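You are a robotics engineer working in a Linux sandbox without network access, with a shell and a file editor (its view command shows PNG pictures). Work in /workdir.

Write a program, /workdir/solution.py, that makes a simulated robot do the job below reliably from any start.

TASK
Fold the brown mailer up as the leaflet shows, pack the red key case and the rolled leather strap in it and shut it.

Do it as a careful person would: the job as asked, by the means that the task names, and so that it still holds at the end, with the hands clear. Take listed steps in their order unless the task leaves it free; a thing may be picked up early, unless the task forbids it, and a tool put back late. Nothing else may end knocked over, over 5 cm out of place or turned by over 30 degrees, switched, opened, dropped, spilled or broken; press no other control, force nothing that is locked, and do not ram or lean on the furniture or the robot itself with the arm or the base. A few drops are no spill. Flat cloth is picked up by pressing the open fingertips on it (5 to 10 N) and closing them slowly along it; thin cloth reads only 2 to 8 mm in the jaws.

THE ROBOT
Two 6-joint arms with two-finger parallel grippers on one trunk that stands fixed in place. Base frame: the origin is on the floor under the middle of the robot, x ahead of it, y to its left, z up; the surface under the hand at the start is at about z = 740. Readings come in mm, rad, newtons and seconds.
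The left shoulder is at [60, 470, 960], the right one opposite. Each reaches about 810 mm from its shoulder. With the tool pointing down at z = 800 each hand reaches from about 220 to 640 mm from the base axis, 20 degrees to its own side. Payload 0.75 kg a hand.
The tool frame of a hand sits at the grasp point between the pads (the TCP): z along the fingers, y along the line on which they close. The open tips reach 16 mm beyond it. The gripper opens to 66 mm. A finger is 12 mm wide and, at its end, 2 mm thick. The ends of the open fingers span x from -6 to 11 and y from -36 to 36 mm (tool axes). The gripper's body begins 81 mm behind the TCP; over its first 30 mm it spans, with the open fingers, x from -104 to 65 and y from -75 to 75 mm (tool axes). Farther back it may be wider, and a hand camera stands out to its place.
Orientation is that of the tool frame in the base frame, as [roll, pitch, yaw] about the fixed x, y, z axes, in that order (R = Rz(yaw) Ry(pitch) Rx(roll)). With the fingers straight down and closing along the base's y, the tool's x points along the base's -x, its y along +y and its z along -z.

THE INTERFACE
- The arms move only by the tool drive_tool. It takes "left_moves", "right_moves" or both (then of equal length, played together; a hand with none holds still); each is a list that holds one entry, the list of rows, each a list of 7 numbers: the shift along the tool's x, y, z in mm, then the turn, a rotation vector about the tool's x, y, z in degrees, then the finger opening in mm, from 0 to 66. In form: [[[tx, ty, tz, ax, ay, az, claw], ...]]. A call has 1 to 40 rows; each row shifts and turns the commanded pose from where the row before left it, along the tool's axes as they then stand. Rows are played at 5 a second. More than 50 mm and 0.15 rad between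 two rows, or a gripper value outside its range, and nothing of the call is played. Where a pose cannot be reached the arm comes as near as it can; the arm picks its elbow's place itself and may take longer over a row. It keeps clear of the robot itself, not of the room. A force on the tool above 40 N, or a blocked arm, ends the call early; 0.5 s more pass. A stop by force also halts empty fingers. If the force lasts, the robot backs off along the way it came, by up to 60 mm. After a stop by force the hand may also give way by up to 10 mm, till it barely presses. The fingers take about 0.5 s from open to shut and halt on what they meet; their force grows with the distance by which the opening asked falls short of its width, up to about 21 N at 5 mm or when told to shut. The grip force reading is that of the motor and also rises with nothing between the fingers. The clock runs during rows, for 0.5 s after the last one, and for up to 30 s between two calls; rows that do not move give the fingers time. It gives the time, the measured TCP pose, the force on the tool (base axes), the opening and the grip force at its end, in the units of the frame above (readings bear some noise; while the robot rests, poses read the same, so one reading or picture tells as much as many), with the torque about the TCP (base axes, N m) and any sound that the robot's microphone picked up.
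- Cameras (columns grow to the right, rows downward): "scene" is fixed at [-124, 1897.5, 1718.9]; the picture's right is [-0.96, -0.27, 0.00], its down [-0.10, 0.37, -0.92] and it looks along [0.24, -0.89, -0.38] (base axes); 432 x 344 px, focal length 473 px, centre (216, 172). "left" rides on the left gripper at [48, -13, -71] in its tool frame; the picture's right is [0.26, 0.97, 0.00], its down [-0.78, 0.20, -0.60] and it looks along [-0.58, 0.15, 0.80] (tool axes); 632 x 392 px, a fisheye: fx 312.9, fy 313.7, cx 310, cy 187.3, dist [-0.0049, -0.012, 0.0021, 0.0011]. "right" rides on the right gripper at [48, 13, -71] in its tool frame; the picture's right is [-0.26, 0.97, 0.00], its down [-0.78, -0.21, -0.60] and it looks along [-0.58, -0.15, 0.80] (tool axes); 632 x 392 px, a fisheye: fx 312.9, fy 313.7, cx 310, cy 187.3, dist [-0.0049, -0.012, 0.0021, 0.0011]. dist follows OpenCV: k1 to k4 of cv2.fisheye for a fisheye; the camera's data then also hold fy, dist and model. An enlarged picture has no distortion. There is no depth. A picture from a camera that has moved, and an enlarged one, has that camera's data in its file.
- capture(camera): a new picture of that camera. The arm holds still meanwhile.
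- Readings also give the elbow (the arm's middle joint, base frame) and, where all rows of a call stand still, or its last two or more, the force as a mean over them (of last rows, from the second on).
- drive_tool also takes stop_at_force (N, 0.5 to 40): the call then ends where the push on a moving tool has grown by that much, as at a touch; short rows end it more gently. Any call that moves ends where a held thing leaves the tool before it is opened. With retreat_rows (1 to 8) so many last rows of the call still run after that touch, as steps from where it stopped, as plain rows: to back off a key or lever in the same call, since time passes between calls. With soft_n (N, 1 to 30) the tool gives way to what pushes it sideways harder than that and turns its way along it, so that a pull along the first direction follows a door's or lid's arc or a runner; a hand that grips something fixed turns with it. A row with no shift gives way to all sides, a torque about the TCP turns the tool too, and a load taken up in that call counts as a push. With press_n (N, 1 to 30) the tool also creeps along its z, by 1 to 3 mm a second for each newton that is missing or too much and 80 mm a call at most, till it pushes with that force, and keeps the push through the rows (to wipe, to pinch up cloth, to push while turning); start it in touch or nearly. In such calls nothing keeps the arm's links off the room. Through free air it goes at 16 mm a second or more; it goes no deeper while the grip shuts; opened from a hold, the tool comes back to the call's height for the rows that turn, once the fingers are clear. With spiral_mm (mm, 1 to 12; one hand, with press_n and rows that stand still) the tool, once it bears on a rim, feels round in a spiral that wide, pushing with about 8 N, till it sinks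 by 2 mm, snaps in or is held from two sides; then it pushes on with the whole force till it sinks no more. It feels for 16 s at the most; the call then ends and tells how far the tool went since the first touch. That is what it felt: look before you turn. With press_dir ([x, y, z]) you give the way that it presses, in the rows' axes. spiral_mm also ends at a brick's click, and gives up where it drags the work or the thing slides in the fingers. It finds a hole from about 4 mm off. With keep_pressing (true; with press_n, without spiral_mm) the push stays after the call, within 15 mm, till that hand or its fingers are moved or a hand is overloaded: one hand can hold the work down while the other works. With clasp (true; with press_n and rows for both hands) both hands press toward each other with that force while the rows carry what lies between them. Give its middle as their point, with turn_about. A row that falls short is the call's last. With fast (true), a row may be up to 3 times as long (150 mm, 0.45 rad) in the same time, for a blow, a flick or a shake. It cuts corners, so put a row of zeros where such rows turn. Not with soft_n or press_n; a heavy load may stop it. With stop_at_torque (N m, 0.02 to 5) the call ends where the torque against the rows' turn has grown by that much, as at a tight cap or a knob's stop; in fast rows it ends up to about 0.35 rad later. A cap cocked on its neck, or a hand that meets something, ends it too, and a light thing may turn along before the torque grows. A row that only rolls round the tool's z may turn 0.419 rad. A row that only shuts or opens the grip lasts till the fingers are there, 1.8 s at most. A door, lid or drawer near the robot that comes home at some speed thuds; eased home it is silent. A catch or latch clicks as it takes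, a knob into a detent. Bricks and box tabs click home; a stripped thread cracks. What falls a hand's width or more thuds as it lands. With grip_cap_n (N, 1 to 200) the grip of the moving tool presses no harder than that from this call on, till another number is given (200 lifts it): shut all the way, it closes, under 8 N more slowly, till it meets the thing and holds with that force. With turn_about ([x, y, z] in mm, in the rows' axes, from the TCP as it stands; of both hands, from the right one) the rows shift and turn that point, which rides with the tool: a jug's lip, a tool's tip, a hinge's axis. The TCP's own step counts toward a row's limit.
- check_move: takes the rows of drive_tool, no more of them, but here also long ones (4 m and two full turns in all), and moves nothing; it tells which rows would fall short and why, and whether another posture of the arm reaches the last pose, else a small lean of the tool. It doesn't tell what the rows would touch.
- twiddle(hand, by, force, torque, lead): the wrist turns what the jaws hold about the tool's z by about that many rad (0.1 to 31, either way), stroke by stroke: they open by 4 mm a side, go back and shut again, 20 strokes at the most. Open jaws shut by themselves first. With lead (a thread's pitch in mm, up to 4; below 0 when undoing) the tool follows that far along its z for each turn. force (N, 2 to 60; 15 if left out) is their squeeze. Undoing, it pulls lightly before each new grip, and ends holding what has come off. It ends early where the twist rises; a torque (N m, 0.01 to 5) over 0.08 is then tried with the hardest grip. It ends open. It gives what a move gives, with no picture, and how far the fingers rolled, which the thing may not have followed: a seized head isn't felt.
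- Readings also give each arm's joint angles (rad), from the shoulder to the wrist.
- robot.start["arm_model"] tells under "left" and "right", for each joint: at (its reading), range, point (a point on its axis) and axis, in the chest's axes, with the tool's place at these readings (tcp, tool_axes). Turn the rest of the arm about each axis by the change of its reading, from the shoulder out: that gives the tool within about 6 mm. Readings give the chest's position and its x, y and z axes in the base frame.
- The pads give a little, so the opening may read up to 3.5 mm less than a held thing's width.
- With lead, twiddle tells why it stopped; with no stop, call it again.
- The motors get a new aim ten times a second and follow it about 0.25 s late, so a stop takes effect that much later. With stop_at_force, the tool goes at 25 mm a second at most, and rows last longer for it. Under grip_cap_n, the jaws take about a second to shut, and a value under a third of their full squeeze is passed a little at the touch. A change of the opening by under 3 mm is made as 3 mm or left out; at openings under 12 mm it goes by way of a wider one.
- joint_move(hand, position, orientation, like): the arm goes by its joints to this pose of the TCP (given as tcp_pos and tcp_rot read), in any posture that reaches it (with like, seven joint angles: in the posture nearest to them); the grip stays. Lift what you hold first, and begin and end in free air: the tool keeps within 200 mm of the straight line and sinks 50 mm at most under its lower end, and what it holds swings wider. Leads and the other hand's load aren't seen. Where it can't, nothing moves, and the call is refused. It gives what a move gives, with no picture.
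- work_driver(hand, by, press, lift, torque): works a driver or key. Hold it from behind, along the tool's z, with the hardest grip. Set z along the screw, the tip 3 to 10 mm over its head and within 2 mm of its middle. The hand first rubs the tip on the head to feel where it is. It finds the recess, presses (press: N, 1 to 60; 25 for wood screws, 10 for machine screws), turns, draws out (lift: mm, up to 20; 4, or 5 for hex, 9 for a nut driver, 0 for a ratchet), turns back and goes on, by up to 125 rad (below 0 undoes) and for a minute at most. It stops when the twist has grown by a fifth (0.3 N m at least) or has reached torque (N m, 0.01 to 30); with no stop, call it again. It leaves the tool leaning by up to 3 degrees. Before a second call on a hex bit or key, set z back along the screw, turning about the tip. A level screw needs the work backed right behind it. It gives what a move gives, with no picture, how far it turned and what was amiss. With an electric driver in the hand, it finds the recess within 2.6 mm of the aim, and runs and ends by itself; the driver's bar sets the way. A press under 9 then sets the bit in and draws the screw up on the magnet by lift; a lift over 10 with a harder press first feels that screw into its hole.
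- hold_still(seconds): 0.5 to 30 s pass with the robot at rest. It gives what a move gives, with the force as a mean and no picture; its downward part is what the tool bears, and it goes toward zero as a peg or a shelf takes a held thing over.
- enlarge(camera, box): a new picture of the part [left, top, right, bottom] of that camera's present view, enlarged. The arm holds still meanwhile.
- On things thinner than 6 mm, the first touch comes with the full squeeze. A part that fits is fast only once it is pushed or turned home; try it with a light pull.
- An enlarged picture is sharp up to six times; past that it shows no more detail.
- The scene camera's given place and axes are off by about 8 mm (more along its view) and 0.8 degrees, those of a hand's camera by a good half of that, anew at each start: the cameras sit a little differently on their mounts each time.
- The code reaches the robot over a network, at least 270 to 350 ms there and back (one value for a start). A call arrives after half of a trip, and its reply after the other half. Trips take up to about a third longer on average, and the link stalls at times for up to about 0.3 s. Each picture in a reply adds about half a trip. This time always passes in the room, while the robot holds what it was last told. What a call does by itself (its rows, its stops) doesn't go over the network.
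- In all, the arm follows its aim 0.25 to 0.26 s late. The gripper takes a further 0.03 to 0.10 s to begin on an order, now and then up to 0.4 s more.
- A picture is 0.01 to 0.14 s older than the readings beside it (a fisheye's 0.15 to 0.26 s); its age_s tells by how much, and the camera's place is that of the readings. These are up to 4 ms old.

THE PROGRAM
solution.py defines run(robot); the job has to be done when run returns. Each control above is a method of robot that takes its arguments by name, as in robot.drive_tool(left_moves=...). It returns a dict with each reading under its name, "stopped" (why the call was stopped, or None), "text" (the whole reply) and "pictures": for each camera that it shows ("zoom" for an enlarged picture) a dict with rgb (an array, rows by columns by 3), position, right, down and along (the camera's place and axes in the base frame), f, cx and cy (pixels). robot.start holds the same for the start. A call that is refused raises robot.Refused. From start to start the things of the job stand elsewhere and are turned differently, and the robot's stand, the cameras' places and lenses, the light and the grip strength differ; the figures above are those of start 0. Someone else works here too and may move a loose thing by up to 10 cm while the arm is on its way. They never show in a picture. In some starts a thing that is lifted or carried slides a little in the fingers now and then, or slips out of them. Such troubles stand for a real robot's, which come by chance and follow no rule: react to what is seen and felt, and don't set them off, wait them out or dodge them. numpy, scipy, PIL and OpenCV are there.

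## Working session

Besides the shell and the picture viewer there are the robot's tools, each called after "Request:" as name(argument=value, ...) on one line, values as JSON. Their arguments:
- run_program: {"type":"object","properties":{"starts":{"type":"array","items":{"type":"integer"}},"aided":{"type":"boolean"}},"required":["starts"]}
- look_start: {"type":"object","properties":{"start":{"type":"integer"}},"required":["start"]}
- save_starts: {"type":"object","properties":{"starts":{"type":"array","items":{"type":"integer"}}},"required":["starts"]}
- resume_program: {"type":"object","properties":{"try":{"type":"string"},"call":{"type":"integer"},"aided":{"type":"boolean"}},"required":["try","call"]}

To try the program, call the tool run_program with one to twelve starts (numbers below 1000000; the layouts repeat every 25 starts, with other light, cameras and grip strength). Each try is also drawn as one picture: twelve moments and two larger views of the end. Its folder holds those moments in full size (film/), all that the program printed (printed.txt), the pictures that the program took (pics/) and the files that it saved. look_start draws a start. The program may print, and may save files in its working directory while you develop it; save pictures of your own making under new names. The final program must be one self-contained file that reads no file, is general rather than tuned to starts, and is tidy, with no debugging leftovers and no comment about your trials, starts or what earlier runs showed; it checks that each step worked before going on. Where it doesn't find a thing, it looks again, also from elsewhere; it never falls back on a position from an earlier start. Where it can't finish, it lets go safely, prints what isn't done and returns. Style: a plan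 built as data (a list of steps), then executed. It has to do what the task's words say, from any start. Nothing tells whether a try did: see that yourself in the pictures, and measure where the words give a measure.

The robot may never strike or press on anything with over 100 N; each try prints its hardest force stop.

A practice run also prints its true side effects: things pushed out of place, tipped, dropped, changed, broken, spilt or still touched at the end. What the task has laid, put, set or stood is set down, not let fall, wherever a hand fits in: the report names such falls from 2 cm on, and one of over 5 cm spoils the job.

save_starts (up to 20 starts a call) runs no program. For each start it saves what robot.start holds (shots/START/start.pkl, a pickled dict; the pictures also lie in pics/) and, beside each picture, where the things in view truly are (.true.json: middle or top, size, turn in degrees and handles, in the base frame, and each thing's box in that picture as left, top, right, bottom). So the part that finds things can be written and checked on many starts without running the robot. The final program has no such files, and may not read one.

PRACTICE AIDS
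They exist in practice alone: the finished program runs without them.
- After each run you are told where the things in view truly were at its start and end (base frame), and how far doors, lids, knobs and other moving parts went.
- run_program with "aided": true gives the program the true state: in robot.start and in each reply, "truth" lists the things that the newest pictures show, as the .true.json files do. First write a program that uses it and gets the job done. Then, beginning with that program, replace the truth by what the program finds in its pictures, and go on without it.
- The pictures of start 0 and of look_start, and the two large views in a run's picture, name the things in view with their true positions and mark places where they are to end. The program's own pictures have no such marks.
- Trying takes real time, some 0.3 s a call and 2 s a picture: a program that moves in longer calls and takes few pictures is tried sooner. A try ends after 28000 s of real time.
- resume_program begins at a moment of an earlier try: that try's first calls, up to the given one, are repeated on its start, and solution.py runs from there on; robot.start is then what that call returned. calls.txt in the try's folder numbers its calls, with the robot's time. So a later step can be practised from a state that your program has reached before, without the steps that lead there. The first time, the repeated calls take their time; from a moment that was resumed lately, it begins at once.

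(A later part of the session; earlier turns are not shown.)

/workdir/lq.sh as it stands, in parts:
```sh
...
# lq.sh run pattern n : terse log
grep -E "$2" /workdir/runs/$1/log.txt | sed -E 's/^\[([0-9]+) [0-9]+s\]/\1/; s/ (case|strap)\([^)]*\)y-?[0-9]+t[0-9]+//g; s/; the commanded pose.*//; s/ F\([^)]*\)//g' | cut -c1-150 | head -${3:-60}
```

```bash
cd /workdir; for s in 26 29; do echo "## $s"; grep -E " s8 |TEXT|SEE cover.*Louter" runs/069_start$s/log.txt | sed -E 's/^\[([0-9]+) [0-9]+s\]//; s/ s8//; s/L(inner|outer|top)/\1/g' | grep -vE "^ ([0-9]|10|11|12|13)[a-z] " | cut -c1-130 | head -32; done
```

```text
## 26
 14p box(379 -8 2)y0t1 inner=3 outer=90 top=4 |l e(2 -1 0) F(-2 3 -2) w54.0
 15p box(379 -9 2)y0t1 inner=13 top=39 |l e(4 0 2) F(-6 8 3) w56.7
 16p box(378 -9 2)y0t2 top=66 |l e(2 1 2) F(-4 7 4) w59.7
 17p box(379 -10 2)y0t1 front=81 inner=27 top=76 |l e(2 0 2) F(-3 6 5) w54.0
 18p box(379 -12 2)y0t1 LfrontE=96 inner=48 top=79 |l e(2 -1 3) F(-4 9 4) w46.2
 19p box(380 -12 2)y0t1 LfrontE=94 inner=70 top=77 |l e(1 -2 3) F(-3 6 5) w36.5
 20p box(380 -11 2)y0t1 LbackE=90 LfrontE=90 inner=86 outer=89 top=73 |l e(0 0 0) F(0 1 4) w28.9
 21p box(378 -9 4)y0t1 inner=111 top=69 {90.0 69.0 180.0} |l e(-2 2 -5) F(5 -8 -8) w8.1
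 22p box(378 -10 2)y0t1  {90.1 68.7 180.1} |l e(4 -4 10) F(1 0 17) w8.1
 23p box(380 -13 2)y2t1 back=90 front=82 inner=104 outer=90 top=76 lid=1 {90.4 76.3 180.3} |l e(2 -12 10) F(-4 9 13) w25.9
 24p box(375 -10 2)y1t1 back=88 front=81 inner=109 top=65 lid=3 |l e(2 -6 4) F(7 -9 -1) w45.9
 25p box(373 -7 4)y0t1 inner=101 outer=89 top=64 |l e(-5 -2 -6) F(4 -9 -7) w54.0
 26p box(375 -6 3)y0t2 front=78 LfrontE=86 inner=64 outer=52 top=43 |l e(-1 -2 -3) F(6 -9 -2) w35.9
 27p box(374 -7 0)y0t0 back=78 front=80 lid=1 |r e(0 1 -1) F(-6 -3 3) w39.7
 28p  |r e(-1 1 0) F(7 1 -6) w39.7
  SEE cover 0.982 (379 -11 -0.2) e(2.4 -0.0 -0.2) LfrontE 94/86 outer 56/52 top 7/43 inner 97/64
 14p box(371 -6 2)y0t1  {90.1 66.5 179.9} |l e(2 -5 8) F(1 -2 12) w8.1
 15p box(374 -9 3)y2t1 back=90 front=82 inner=107 top=73 lid=1 {90.4 73.0 180.2} |l e(3 -11 9) F(-4 11 12) w26.2
 16p box(370 -8 2)y1t1 inner=110 top=68 |l e(0 -4 3) F(6 -10 -2) w45.9
 17p box(369 -5 5)y1t1 inner=103 top=63 lid=3 |l e(-5 -3 -4) F(6 -13 -8) w54.3
 18p box(369 -2 4)y1t2 back=87 front=78 LfrontE=86 inner=67 outer=52 top=43 |l e(-2 2 -2) F(6 -9 -2) w36.2
 19p box(370 -3 0)y1t0 back=78 front=80 lid=1 |r e(3 -2 -1) F(-6 -3 4) w39.7
 20p  |r e(0 1 -4) F(7 2 -7) w39.7
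 14p box(369 -5 2)y1t1  {90.2 65.5 179.9} |l e(2 -6 11) F(-2 0 18) w8.1
 15p box(370 -7 2)y3t1 front=82 inner=108 top=72 lid=1 {90.4 72.5 180.2} |l e(1 -13 11) F(-3 7 13) w25.4
 16p box(365 -2 1)y1t1 back=89 inner=109 top=65 |l e(-2 -5 3) F(4 -10 -2) w45.6
 17p box(366 -4 5)y1t3 back=91 inner=105 top=63 lid=3 |l e(-5 -2 -4) F(5 -12 -8) w54.0
 18p box(367 -2 3)y1t2 back=88 front=79 LfrontE=85 inner=68 outer=52 top=43 |l e(1 -2 -3) F(5 -9 -3) w35.6
 19p box(366 -3 0)y1t0 back=78 front=80 lid=1 |r e(0 -2 -2) F(-3 -1 4) w39.7
 20p  |r e(2 -3 -1) F(8 4 -8) w39.7
 14p box(366 -4 1)y1t1  {90.2 64.8 179.9} |l e(3 -5 12) F(0 0 17) w8.1
 15p box(368 -6 1)y2t0 front=82 inner=109 top=71 {90.4 71.4 180.1} |l e(4 -12 11) F(-4 11 12) w25.9
## 29
 14p box(391 -24 2)y-1t2 inner=3 outer=89 top=4 |l e(1 0 1) F(-5 4 3) w53.9
 15p box(392 -25 2)y-1t2 inner=14 outer=90 top=37 |l e(4 2 2) F(-5 7 2) w56.9
 16p box(392 -24 2)y-1t2 inner=12 top=64 |l e(3 1 3) F(-5 6 4) w59.7
 17p box(391 -24 2)y-1t2 front=81 LfrontE=95 inner=28 top=76 |l e(1 0 2) F(-4 8 5) w53.9
 18p box(392 -26 2)y-1t1 inner=48 top=79 |l e(2 -2 3) F(-4 6 4) w46.0
 19p box(391 -28 3)y-1t1 inner=70 top=77 |l e(0 -3 2) F(-3 8 5) w36.4
 20p box(392 -26 3)y-1t2 back=90 LbackE=91 LfrontE=89 inner=86 outer=89 top=75 |l e(0 -1 0) F(-1 2 3) w28.1
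 21p box(390 -23 4)y-1t1 LbackE=90 inner=112 outer=90 top=68 {90.1 68.4 180.0} |l e(-2 2 -4) F(6 -9 -8) w8.2
 22p box(390 -25 3)y-1t2  {90.2 67.9 180.0} |l e(4 -5 11) F(1 -1 16) w8.2
 23p box(392 -26 3)y1t2 front=82 inner=106 top=74 lid=1 {90.4 73.7 180.1} |l e(3 -10 11) F(-2 5 11) w26.2
 24p box(387 -22 2)y0t2 back=87 front=81 inner=109 top=64 lid=3 |l e(1 -5 4) F(7 -11 -3) w46.5
 25p box(386 -22 5)y-1t0 inner=103 |l e(-3 -1 -5) F(6 -12 -7) w53.7
 26p box(388 -19 5)y-1t3 front=78 LfrontE=87 inner=64 outer=52 top=43 |l e(-1 1 -2) F(6 -9 -3) w35.5
 27p box(389 -21 0)y-1t0 back=78 front=80 lid=1 |r e(3 -1 0) F(-6 -2 4) w39.9
 28p  |r e(2 -2 -1) F(8 2 -7) w39.9
  SEE cover 0.982 (386 -13 -0.4) e(0.4 0.4 0.6) LfrontE 96/87 LbackE 96/90 outer 51/51 top 9/42 inner 96/64
 14p box(390 -21 1)y-2t1  {90.1 66.2 179.9} |l e(3 -6 11) F(-1 -1 17) w8.2
 15p box(390 -22 2)y0t1 front=82 inner=108 top=72 {90.4 71.6 180.1} |l e(1 -11 10) F(-5 10 13) w26.6
 16p box(385 -19 1)y-1t1 back=88 top=66 |l e(-1 -6 3) F(5 -11 -3) w45.9
 17p box(385 -19 5)y-1t2 back=90 inner=105 top=64 lid=3 |l e(-4 0 -5) F(4 -9 -7) w54.1
 18p box(388 -18 4)y-1t2 back=88 front=79 LfrontE=86 inner=67 outer=52 top=43 |l e(-2 0 -1) F(5 -9 -4) w35.9
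 19p box(387 -19 0)y-1t0 back=78 front=80 lid=1 |r e(2 -2 -1) F(-6 -3 4) w39.9
 20p  |r e(2 -2 -1) F(8 2 -7) w39.9
 14p box(384 -18 1)y-1t0  {90.2 64.1 179.8} |l e(5 -6 12) F(0 -2 15) w8.2
 15p box(383 -18 2)y0t1 front=82 inner=111 top=69 {90.4 69.2 180.0} |l e(3 -10 12) F(-4 8 11) w26.2
 16p box(379 -15 1)y0t0 top=65 |l e(-1 -4 3) F(5 -13 -6) w46.5
 17p box(383 -14 4)y-1t2 inner=105 top=62 |l e(-2 -1 -2) F(6 -14 -8) w54.8
 18p front=80 LfrontE=86 inner=69 outer=52 top=43 lid=2 |l e(1 2 0) F(5 -9 -3) w35.5
 19p box(383 -15 0)y-1t0 back=78 |r e(2 -1 0) F(-7 -3 4) w39.9
 20p  |r e(2 -1 -1) F(7 3 -6) w39.9
 14p box(381 -14 1)y-1t1  {90.3 63.6 179.8} |l e(6 -6 12) F(0 -2 16) w8.2
 15p box(381 -16 2)y0t1 inner=111 top=69 {90.4 69.0 180.0} |l e(3 -12 12) F(-3 7 12) w25.9
```

```bash
cd /workdir; for s in 25 26 27 28 29 30 31 32 38 40 41 42; do grep -E " s(8|10) (21|22|23|24|25)p| s(9|11) 2p|heard" runs/069_start$s/log.txt | head -9 | sed -E 's/^\[([0-9]+) [0-9]+s\]//; s/box\([^)]*\)y-?[0-9]+//; s/ [A-Za-z]+=-?[0-9]+//g; s/ +TEXT [0-9]+ ..heard:/ /; s/\|[lr] //' | awk -v s=$s '/s8 21p/{printf "\n%s ", s} /s10 21p/{exit} /22p|25p|24p/{next} {printf "%s", $0}' | sed -E 's/s(8|10|9|11) //g; s/ +/ /g; s/\{[0-9.]+ ([0-9]+)[^}]*\}/{\1}/g'; grep -m1 gauge runs/069_start$s/log.txt | tr -d '\n'; done
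```

```text
25 21p t1 {69} e(-1 0 -3) F(5 -9 -7) w8.4 click, click'] 23p t2 {79} e(1 -11 13) F(-4 8 15) w25.8 2p e(9 -9 27) F(-2 1 34) w0.0gauge [9.7 4.8 0. ] yaw 0.6
26 21p t1 {69} e(-2 2 -5) F(5 -8 -8) w8.1 23p t1 {76} e(2 -12 10) F(-4 9 13) w25.9gauge [ 2.8 -4.4  0. ] yaw -0.6
27 21p t1 {67} e(-1 2 -2) F(4 -7 -6) w8.4 23p t2 {77} e(3 -11 12) F(-3 8 11) w26.8 click, click'] 2p t0 e(9 -8 26) F(1 -3 30) w0.0gauge [-4.   2.4  0. ] yaw -0.2
28 21p t1 {68} e(-2 2 -6) F(5 -9 -8) w8.3 click, click'] 23p t2 {80} e(2 -11 10) F(-3 7 12) w27.2 2p t0 e(9 -9 26) F(0 -2 31) w0.0gauge [1.1 4.1 0. ] yaw -0.4
29 21p t1 {68} e(-2 2 -4) F(6 -9 -8) w8.2 23p t2 {73} e(3 -10 11) F(-2 5 11) w26.2gauge [-3.4  8.   0. ] yaw 1.2
30 21p t1 {69} e(-3 1 -3) F(4 -6 -6) w8.5 click, click'] 23p t2 {79} e(1 -14 17) F(-7 14 19) w23.5 2p t0 e(9 -8 28) F(-1 0 33) w0.0gauge [ 4.3 -2.2  0. ] yaw -0.6
31 21p t2 {68} e(0 1 1) F(6 -8 -8) w8.6 click, click'] 23p t2 {82} e(6 -14 18) F(-4 7 13) w23.9 2p t0 e(10 -9 27) F(-1 -3 30) w0.0gauge [-2. -3.  0.] yaw -0.6
32 21p t1 {68} e(-2 0 0) F(5 -10 -7) w8.6 23p t2 {78} e(3 -13 15) F(-4 7 12) w25.4 click, click'] 2p t0 e(8 -10 26) F(0 -3 31) w0.0gauge [4.4 0.2 0. ] yaw -0.5
38 21p t1 {69} e(-1 1 -3) F(5 -8 -6) w8.4 click, click'] 23p t1 {79} e(2 -12 13) F(-5 10 14) w25.5 2p t0 e(7 -8 26) F(-2 1 35) w0.0gauge [-2.7 -1.1  0. ] yaw 0.1
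40 21p t1 {68} e(0 0 -4) F(5 -9 -7) w8.2 click, click'] 23p t2 {81} e(3 -14 13) F(-6 11 17) w24.7 2p t0 e(9 -8 26) F(-1 0 30) w0.0gauge [ 2.4 -1.1  0. ] yaw -0.3
41 21p t1 {68} e(-1 -2 -1) F(5 -10 -8) w8.2 click, click'] 23p t1 {80} e(3 -15 15) F(-3 7 12) w24.3 2p t0 e(9 -8 27) F(-2 1 33) w0.0gauge [0.9 1.4 0. ] yaw 0.5
42 21p t1 {68} e(0 1 -3) F(6 -9 -7) w8.4 click, click'] 23p t2 {81} e(2 -13 14) F(-4 9 15) w24.6 2p t0 e(9 -7 26) F(-1 1 34) w0.0gauge [1.4 1.5 0. ] yaw -0.0
```

```bash
cd /workdir; grep -E "s12|SEEK|LET|TEXT 3[45]" runs/069_start41/log.txt | cut -c1-210 | head -14; grep -E "^== 8" runs/069_start29/log.txt runs/069_start26/log.txt; for s in 32 41 40; do echo "# $s"; grep -E "s[01] [0-7]|SEE" runs/069_start$s/log.txt | awk '/s[01] 3e/{b=""} {b=b"\n"$0} /SEE.*backE [0-9]\//{print b; exit}' | sed -E 's/^\[([0-9]+) [0-9]+s\]//' | cut -c1-140; done
```

```text
[336 750s] s12 0t  |r e(0 -1 1) F(-6 -2 -3) w66.0
  SEEK key case {'x': 330, 'y': -417, 'yaw': 5} true (array([ 331.9, -415.6,  748. ]), 5.0)
[338 757s] s12 1t  |r e(0 -2 0) F(1 2 5) w66.0
  SEEK key case {'x': 330, 'y': -418, 'yaw': 6} true (array([ 331.9, -415.6,  748. ]), 5.0)
[341 760s] s12 3e  |r e(0 -1 0) F(-4 -1 0) w66.0
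  SEEK key case {'x': 331, 'y': -417, 'yaw': 8} true (array([ 331.9, -415.6,  748. ]), 5.0)
[343 763s] s12 5p  |r e(-2 -1 -1) F(0 2 2) w66.0
[344 765s] s12 6p  |r e(-1 -1 0) F(0 0 1) w45.3
  LET GO
  TEXT 345 ["right hand out of reach, approached as far as the arm can: row 3 (row 3: the arm would meet the robot's body; short by 9.0 mm and 0.052 rad)"]
  LET GO
  TEXT 348 ["right hand out of reach, approached as far as the arm can: row 4 (row 4: the arm would meet the robot's body; short by 8.0 mm and 0.0 rad)"]
  TEXT 350 ["right hand out of reach, approached as far as the arm can: row 4 (row 4: the arm would meet the robot's body; short by 7.0 mm and 0.0 rad)"]
  TEXT 352 ["right hand out of reach, approached as far as the arm can: row 4 (row 4: the arm would meet the robot's body; short by 6.0 mm and 0.0 rad)"]
runs/069_start29/log.txt:== 8 roll the left side over its ears (call 206)
runs/069_start29/log.txt:== 8 bring the mailer near (call 206)
runs/069_start26/log.txt:== 8 roll the left side over its ears (call 204)
runs/069_start26/log.txt:== 8 bring the mailer near (call 204)
# 32

 s0 3e  |l e(-1 0 0) F(-5 3 4) w30.0
 s0 4p box(331 -10 1)y-6t0  |l e(5 12 -2) F(-9 11 3) w30.8
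 s0 5p box(331 -9 1)y-6t0 LbackE=9 |l e(0 0 0) F(-10 8 2) w30.0
 s0 6p  |l e(1 1 0) F(10 -5 -3) w30.0
 s0 7p box(331 -10 0)y-6t0  |r e(0 0 0) F(7 6 -3) w35.9
 s0 0t  |l e(-1 4 -2) F(6 -5 0) w65.9 |r e(0 0 0) F(5 5 0) w65.9
  SEE cover 0.987 (335 -9 -6.2) e(-0.6 0.6 -0.2) LbackE 8/9
# 41

 s0 3e  |l e(-1 0 -1) F(2 -2 0) w30.0
 s0 4p  |l e(7 13 -1) F(-10 10 3) w30.6
 s0 5p LbackE=9 |l e(1 2 -1) F(-8 7 2) w30.0
 s0 6p  |l e(1 5 -1) F(11 -6 -2) w30.0
 s0 7p box(335 -2 1)y-7t0  |r e(-2 -3 2) F(7 7 -3) w36.0
 s0 0t  |l e(-1 4 -2) F(5 -5 1) w66.0 |r e(-1 -3 1) F(4 5 1) w66.0
  SEE cover 0.984 (336 -1 -6.5) e(0.0 0.0 0.5) LbackE 8/9
# 40

 s1 3e box(322 -15 1)y-1t0  |r e(0 0 0) F(3 2 -5) w30.0
 s1 4p  |r e(8 -12 0) F(-6 -12 4) w30.9
 s1 5p RbackE=4 |r e(0 1 2) F(-7 -7 1) w30.0
 s1 6p  |r e(-1 2 1) F(9 5 -3) w30.0
 s1 7p box(321 -13 1)y-1t0  |l e(0 1 -2) F(9 -7 -3) w35.8
 s1 0t  |l e(2 0 -2) F(5 -6 0) w65.8 |r e(-2 -1 2) F(4 4 1) w66.0
  SEE cover 0.991 (324 -15 -1.1) e(0.2 -0.4 -0.1) RbackE 3/4
```

```bash
cd /workdir; ls; wc -l core.py model.py vis.py see.py moves.py job.py main.py; cat mk.sh; cat r1.py; cat r3.py
```

```text
cfg.py
core.py
dev.py
dev2.py
ds.py
job.py
job0.py
k1.py
k2.py
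k3.py
k4.py
k5.py
k6.py
k7.py
k8.py
kin.py
l1.py
l2.py
lg.sh
loc.py
lq.sh
main.py
mk.sh
model.py
mont.py
moves.py
old
pics
r1.py
r2.py
r3.py
runs
see.py
see0.py
shots
solution.py
start0
t_j.py
tt.py
tv.py
v1.py
vis.py
x1.py
  368 core.py
   66 model.py
  224 vis.py
  152 see.py
  340 moves.py
  224 job.py
   14 main.py
 1388 total
#!/bin/bash
cd /workdir; cat core.py model.py vis.py see.py moves.py job.py dev2.py "$@" > solution.py; python3 -c "import solution"
def run(robot):
    job = Aided(Rig(Spy(robot))); job.begin(); go(job)
def run(robot):
    import glob
    for path, first, last in STATES:
        d = pickle.load(open('/workdir/runs/' + path, 'rb'))
        if np.allclose(d['reply']['right_tcp_pos'], robot.start['right_tcp_pos'], atol=0.5) and np.allclose(d['reply']['left_tcp_pos'], robot.start['left_tcp_pos'], atol=0.5) and abs(d['reply']['t'] - robot.start['t']) < 3:
            job = load(Aided, robot, path); job.fine = 0; print(path); job.frames['mailer'] = frame(ERR) @ job.frames['mailer']; go(job, first, last); return
    print('no state', robot.start['t'], robot.start['right_tcp_pos'])
```

```bash
cd /workdir; cat core.py
```

```text
import contextlib
import functools
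import itertools
import re
from typing import Callable, NamedTuple

import cv2
import numpy as np
from scipy.optimize import least_squares
from scipy.spatial.transform import Rotation as Rot

TABLE = 740.0                      # height of the work top
HANDS = ('left', 'right')
SIDE = {'left': 1, 'right': -1}
OTHER = {'left': 'right', 'right': 'left'}
TIP = 16.0                         # the fingertips' reach beyond the TCP


class Trouble(Exception):
    """A step did not work, and could not be put right."""


# ---------------------------------------------------------------- geometry

def cos(deg):
    return np.cos(np.radians(deg))


def sin(deg):
    return np.sin(np.radians(deg))


def rx(deg):
    c, s = cos(deg), sin(deg)
    return np.array([[1, 0, 0], [0, c, -s], [0, s, c]])


def ry(deg):
    c, s = cos(deg), sin(deg)
    return np.array([[c, 0, s], [0, 1, 0], [-s, 0, c]])


def rz(deg):
    c, s = cos(deg), sin(deg)
    return np.array([[c, -s, 0], [s, c, 0], [0, 0, 1]])


def turn(vec):
    """Rotation matrix of a rotation vector in degrees."""
    return Rot.from_rotvec(vec, degrees=True).as_matrix()


def turn_of(R):
    """Rotation vector in degrees of a rotation matrix."""
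    return Rot.from_matrix(R).as_rotvec(degrees=True)


def frame(pos=(0, 0, 0), R=np.eye(3)):
    T = np.eye(4)
    T[:3, :3], T[:3, 3] = R, pos
    return T


def inv(T):
    return frame(-T[:3, :3].T @ T[:3, 3], T[:3, :3].T)


def about(point, R):
    return frame(point - R @ point, R)


def carry(T, points):
    return np.asarray(points, float) @ T[:3, :3].T + T[:3, 3]


def between(A, B, t):
    return frame(A[:3, 3] + t * (B[:3, 3] - A[:3, 3]), A[:3, :3] @ turn(t * turn_of(A[:3, :3].T @ B[:3, :3])))


def strides(A, B, pace):
    """In how many rows a hand goes from one pose to another, at this pace in mm a row."""
    angle = np.linalg.norm(turn_of(A[:3, :3].T @ B[:3, :3]))
    return int(np.ceil(max(1, np.linalg.norm((B - A)[:3, 3]) / pace, angle / min(6.5, pace / 2.5)) - 1e-6))


def portions(n):
    return np.arange(1, n + 1) / n


def heading(T):
    return np.degrees(np.arctan2(T[1, 0], T[0, 0]))


def wrap(deg, period=360):
    return (deg + period / 2) % period - period / 2


def aim(azimuth, tilt, spin=0):
    """Tool axes: fingers tilted from straight down towards an azimuth; spin 0 has the hand camera underneath."""
    return rz(azimuth) @ ry(-tilt) @ rz(spin) @ np.diag([-1.0, 1.0, -1.0])


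# ---------------------------------------------------------------- the arms

class Arm:
    """One arm: its kinematics, the errors of its readings and the pose that it was last told.

    All poses are those of the point between the fingertips, with the tool's axes."""
    FLANGE = np.array([[0.0, 0, 1], [0, 1, 0], [-1, 0, 0]])
    MOTORS = np.eye(6) + np.outer(np.eye(6)[2], np.eye(6)[1])       # the forearm dips with the upper arm's lean

    def __init__(self, hand, start):
        self.hand = hand
        model = start['arm_model'][hand]
        points = np.array(model['point'], float)
        self.shoulder = points[1] + start['chest position']
        self.upper = np.linalg.norm(points[3] - points[1])
        self.fore = np.linalg.norm(points[5] - points[3])
        self.wrist = np.linalg.norm(model['tcp'] - points[5]) + TIP
        self.offsets = np.zeros(6)          # true joint angles less read ones, degrees
        self.shift = np.zeros(3)            # true place of the shoulder less the read one
        self.mount = np.zeros(6)            # the camera's shift (mm) and turn (degrees) on its mount
        axes = Rot.from_matrix(np.array(model['tool_axes']).T).as_matrix()
        self.told = frame(np.add(model['tcp'], start['chest position']) + TIP * axes[:, 2], axes)
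        self.joints = self.solve(self.told, self.posture(start))
        self.drift = np.zeros(6)            # which way each motor last turned, -1 to 1
        self.trim = np.zeros(6)             # what has to be added to the motors' aim to get them there
        self.aimed = self.joints
        self.goal = self.told
        self.width = float(start[hand + '_width'])

    def read(self, reply):
        R = Rot.from_euler('xyz', reply[self.hand + '_tcp_rot']).as_matrix()
        return frame(reply[self.hand + '_tcp_pos'] + TIP * R[:, 2], R)

    def posture(self, reply):
        j = np.degrees(reply[self.hand + '_joint angles'])
        return np.array([0, 0, 0, -SIDE[self.hand] * j[4], j[5], -SIDE[self.hand] * j[6]])

    def place(self, q):
        """Pose at joint angles: waist, upper arm's lean, forearm's dip, and the wrist's roll, pitch and roll."""
        waist = rz(q[0])
        fore = waist @ ry(q[2])
        R = fore @ rx(q[3]) @ ry(q[4]) @ rx(q[5]) @ self.FLANGE
        return frame(self.shoulder + self.upper * (waist @ ry(q[1]))[:, 2] + self.fore * fore[:, 0]
                     + self.wrist * R[:, 2], R)

    def stretch(self, T):
        return np.linalg.norm(T[:3, 3] - self.wrist * T[:3, 2] - self.shoulder)

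    def solve(self, T, near):
        """Joint angles at a pose, in the wrist posture nearest to the given angles."""
        w = T[:3, 3] - self.wrist * T[:3, 2] - self.shoulder
        a, b = self.upper, self.fore
        d = min(np.linalg.norm(w), a + b - 1e-3)
        waist = np.degrees(np.arctan2(w[1], w[0]))
        rise = np.degrees(np.arctan2(w[2], np.hypot(w[0], w[1])))
        lean = 90 - rise - np.degrees(np.arccos((a * a + d * d - b * b) / (2 * a * d)))
        dip = np.degrees(np.arccos((b * b + d * d - a * a) / (2 * b * d))) - rise
        M = (rz(waist) @ ry(dip)).T @ T[:3, :3] @ self.FLANGE.T
        roll, pitch, spin = np.degrees([np.arctan2(M[1, 0], -M[2, 0]), np.arccos(np.clip(M[0, 0], -1, 1)),
                                        np.arctan2(M[0, 1], M[0, 2])])
        both = [np.array([waist, lean, dip, roll, pitch, spin]),
                np.array([waist, lean, dip, roll + 180, -pitch, spin + 180])]
        for q in both:
            q[3:] = near[3:] + wrap(q[3:] - near[3:])
        return min(both, key=lambda q: np.abs(q - near)[3:].sum())

    @staticmethod
    def margin(q):
        """By how many degrees joint angles lie within the arm's ranges, short of a straight elbow."""
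        elbow = 90 + q[2] - q[1]
        return min(79 - q[1], elbow - 16, 160 - elbow, 174 - abs(q[3]), q[4] + 102, 123 - q[4], 174 - abs(q[5]))

    def true(self, T):
        """Where the hand truly is when it reads T."""
        return frame(self.shift) @ self.place(self.solve(T, self.joints) + self.offsets)

    def reach(self, T, near):
        """The joint readings at which the hand truly is at T."""
        return self.solve(frame(-self.shift) @ T, near + self.offsets) - self.offsets

    def posture_for(self, poses):
        """The joint readings at the first of these poses from which the arm gets through all of them most easily."""
        dense = [between(A, B, t) for A, B in zip(poses, poses[1:]) for t in portions(strides(A, B, 40))]
        nears = itertools.product([0], [0], [0], (-120, 0, 120), (-60, 60), (-120, 0, 120))
        firsts = {tuple(q.round()): q for q in (self.reach(poses[0], np.array(near, float)) for near in nears)}
        choices = []
        for first in firsts.values():
            way = [first]
            for T in dense if self.margin(first) > 0 else []:
                way.append(self.reach(T, way[-1]))
            effort = np.abs(first - self.joints)[3:].sum() / 4 + 20 * (first[4] * self.joints[4] < 0)
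            choices.append((40 * min(4, *map(self.margin, way)) - effort, first))
        return max(choices, key=lambda c: c[0])[1]

    def swing(self, start, end, t):
        """Joint readings part of the way between two sets: the wrist turns evenly, and the fingertips go straight."""
        q = start + t * (end - start)
        tip = (1 - t) * self.place(start)[:3, 3] + t * self.place(end)[:3, 3]
        for _ in range(6):
            here = self.place(q)[:3, 3]
            rates = np.column_stack([self.place(q + step)[:3, 3] - here for step in np.eye(6)[:3]])
            q[:3] += np.clip(np.linalg.solve(rates, tip - here), -10, 10)
        return q

    def small_step(self, p, q):
        step = inv(self.place(p)) @ self.place(q)
        return np.linalg.norm(step[:3, 3]) < 36 and np.linalg.norm(turn_of(step[:3, :3])) < 7 and np.abs(q - p).max() < 12

    def approach(self, stop):
        """Three even steps from here to a stop."""
        return [(self.joints + t * (stop[0] - self.joints), stop[1]) for t in (1 / 3, 2 / 3, 1)]

    def row_to(self, joints, width):
        """The row that takes the arm to these readings, against its sag and its friction."""
        T = self.place(joints)
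        lever = np.linalg.norm((T[:3, 3] - 150 * T[:3, 2] - self.shoulder)[:2])
        forearm = lever - self.upper * np.sin(np.radians(joints[1]))
        outward = T[:2, 2] @ rz(joints[0])[:2, 0]
        sag = np.array([0, 0.0017 * (lever - 430), 0.0021 * (forearm - 250), 0, -0.46 * outward, 0])
        slack = np.array([0.15, 0.16 + 0.0013 * lever, 0.4, 0.14, 0.14, 0.14])
        aimed = joints + self.MOTORS @ (self.trim - sag)
        self.drift = np.clip(self.drift + np.linalg.solve(self.MOTORS, aimed - self.aimed) / 0.1, -1, 1)
        told = self.place(aimed + self.MOTORS @ (slack * self.drift))
        back = frame((0, 0, -TIP))
        step = inv(self.told @ back) @ told @ back
        self.told, self.aimed, self.joints, self.width = told, aimed, joints, float(width)
        return [*map(float, step[:3, 3]), *map(float, turn_of(step[:3, :3])), self.width]


class Rig:
    """The robot, driven by true poses."""

    def __init__(self, robot):
        self.robot = robot
        self.reply = robot.start
        self.clicks = 0
        self.arms = {h: Arm(h, robot.start) for h in HANDS}
        self.accepted = {h: arm.told for h, arm in self.arms.items()}

    def where(self, hand):
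        arm = self.arms[hand]
        return arm.true(arm.read(self.reply))

    def call(self, control, hands, **arguments):
        """Uses a control that moves these hands, and counts the clicks that are heard."""
        try:
            self.reply = control(**arguments)
        except self.robot.Refused as refusal:
            for h in hands:
                self.resync(h, self.accepted[h])
            raise Trouble('the move was refused: %s' % refusal) from None
        self.accepted = {h: arm.told for h, arm in self.arms.items()}
        self.clicks += sum(line.count('click') for line in self.reply['text'].split('\n') if line.startswith('heard'))

    def follow(self, paths, pace=25.0, rest=1):
        """Takes the hands along their paths, lists of (pose, opening) that are played together."""
        stops = {h: [(self.arms[h].joints, self.arms[h].width)] for h in paths}
        last = {h: self.arms[h].goal for h in paths}
        for k in range(max(map(len, paths.values()))):
            legs = {h: (last[h], *path[min(k, len(path) - 1)]) for h, path in paths.items()}
            n = max(strides(A, B, pace) for A, B, _ in legs.values())
            for h, (A, B, width) in legs.items():
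                for t in portions(n):
                    stops[h].append((self.arms[h].reach(between(A, B, t), stops[h][-1][0]), width))
                last[h] = B
        self.play({h: s[1:] for h, s in stops.items()}, rest)

    def travel(self, paths):
        """Takes the hands straight to the start of their paths, in a posture that suits the whole of them."""
        ends = {h: self.arms[h].posture_for([T for T, _ in path]) for h, path in paths.items()}
        for n in (1, 2, 4, 6, 9, 13, 18, 25, 34, 46, 62, 85):
            ways = {h: [self.arms[h].swing(self.arms[h].joints, end, i / n) for i in range(n + 1)] for h, end in ends.items()}
            if all(self.arms[h].small_step(p, q) for h, way in ways.items() for p, q in zip(way, way[1:])):
                break
        stops = {h: [(q, paths[h][0][1]) for q in way[1:]] for h, way in ways.items()}
        for h, way in stops.items():
            bend = np.sign(ends[h][4])
            if bend * self.arms[h].joints[4] < 0:
                self.play({h: [stop for stop in way if bend * stop[0][4] < -12]}, 1)
                stops[h] = [stop for stop in way[:-1] if bend * stop[0][4] > 12] + way[-1:]
                self.go_by_joints(h, stops[h][0][0])
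        self.play(stops, 1)

    def go_by_joints(self, hand, joints):
        """Unlike rows, this takes the wrist through its straight position, and tells the arm its pose outright."""
        arm = self.arms[hand]
        arm.row_to(joints, arm.width)
        wrist = np.radians(joints[3:]) * (-SIDE[hand], 1, -SIDE[hand])
        self.call(self.robot.joint_move, [hand], hand=hand, position=carry(arm.told, (0, 0, -TIP)).tolist(),
                  orientation=Rot.from_matrix(arm.told[:3, :3]).as_euler('xyz').tolist(),
                  like=[*map(float, self.reply[hand + '_joint angles'][:4]), *wrist.tolist()])
        if self.reply['stopped']:
            self.resync(hand)
            raise Trouble('the arm was stopped: ' + self.reply['stopped'])

    def play(self, stops, rest):
        """Drives the arms through lists of (joint readings, opening)."""
        for h, way in stops.items():
            for joints, _ in way:
                if Arm.margin(joints) < 0:
                    raise Trouble('the %s hand cannot reach %s, joints %s' % (h, self.arms[h].place(joints)[:3, 3].round(), joints.round()))
        while any(stops.values()):
            count = 40 - rest
            length = max(map(len, stops.values()))
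            stops = {h: way + way[-1:] * (length - len(way)) for h, way in stops.items()}
            rows = {h: [self.arms[h].row_to(*stop) for stop in way[:count]] for h, way in stops.items()}
            lists = {h + '_moves': [r + [[0.0] * 6 + r[-1][6:]] * rest] for h, r in rows.items()}
            self.call(self.robot.drive_tool, stops, **lists)
            why = self.reply['stopped'] or ('out of reach' if 'out of reach' in self.reply['text'] else None)
            if why:
                row = re.search(r'row (\d+).*left the tool', self.reply['text'])
                emptied = any(way[0][1] == 0 and self.reply[h + '_width'] < 1 for h, way in stops.items())
                self.recover(stops)
                if emptied or not row:
                    raise Trouble('the arm was stopped: ' + why)
                count = min(int(row.group(1)), *map(len, rows.values())) - 1
                stops = {h: self.arms[h].approach(way[count]) + way[count + 1:] for h, way in stops.items()}
            else:
                stops = {h: way[count:] for h, way in stops.items()}
        for h, arm in self.arms.items():
            arm.goal = frame(arm.shift) @ arm.place(arm.joints + arm.offsets)

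    def learn(self, hands, gain=0.4):
        """Takes note of how far hands that stand in free air are off their goal."""
        for h in hands:
            arm = self.arms[h]
            miss = np.linalg.solve(arm.MOTORS, arm.joints - arm.solve(arm.read(self.reply), arm.joints))
            if abs(arm.joints[4]) < 25:
                miss[3] = miss[5] = 0
            arm.trim = np.clip(arm.trim + gain * miss, -1.5, 1.5)

    def true_up(self, *hands):
        """Corrects hands that stand in free air until they read their goal."""
        for _ in range(3):
            off = [h for h in hands if np.linalg.norm((self.where(h) - self.arms[h].goal)[:3, 3]) > 1.5]
            self.learn(off, 0.7)
            if off:
                self.follow({h: [(self.arms[h].goal, self.arms[h].width)] for h in off})

    def push_on(self, *hands):
        """Takes hands that bear on the work on sideways, until they read their goal."""
        goals = {h: self.arms[h].goal for h in hands}
        for _ in range(3):
            misses = {h: (goals[h] - self.where(h))[:3, 3] * (1, 1, 0) for h in hands}
            if max(map(np.linalg.norm, misses.values())) > 2.5:
                self.follow({h: [(frame(misses[h]) @ self.arms[h].goal, self.arms[h].width)] for h in hands}, 6)

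    def resync(self, hand, told=None):
        """Goes on from where a hand has stopped."""
        arm = self.arms[hand]
        read = arm.read(self.reply)
        arm.told = self.accepted[hand] = read if told is None else told
        arm.aimed = arm.joints = arm.solve(read, arm.posture(self.reply))
        arm.goal, arm.drift = arm.true(read), np.zeros(6)

    def recover(self, hands):
        """A stop leaves the pose that the arms are told unknown; this tells them to stay where they are."""
        for h in hands:
            self.resync(h)
        for h in hands:
            with contextlib.suppress(Trouble):
                self.go_by_joints(h, self.arms[h].joints)

    def picture(self, hand):
        return View(self.robot.capture(camera=hand)['pictures'][hand], self.arms[hand])
```

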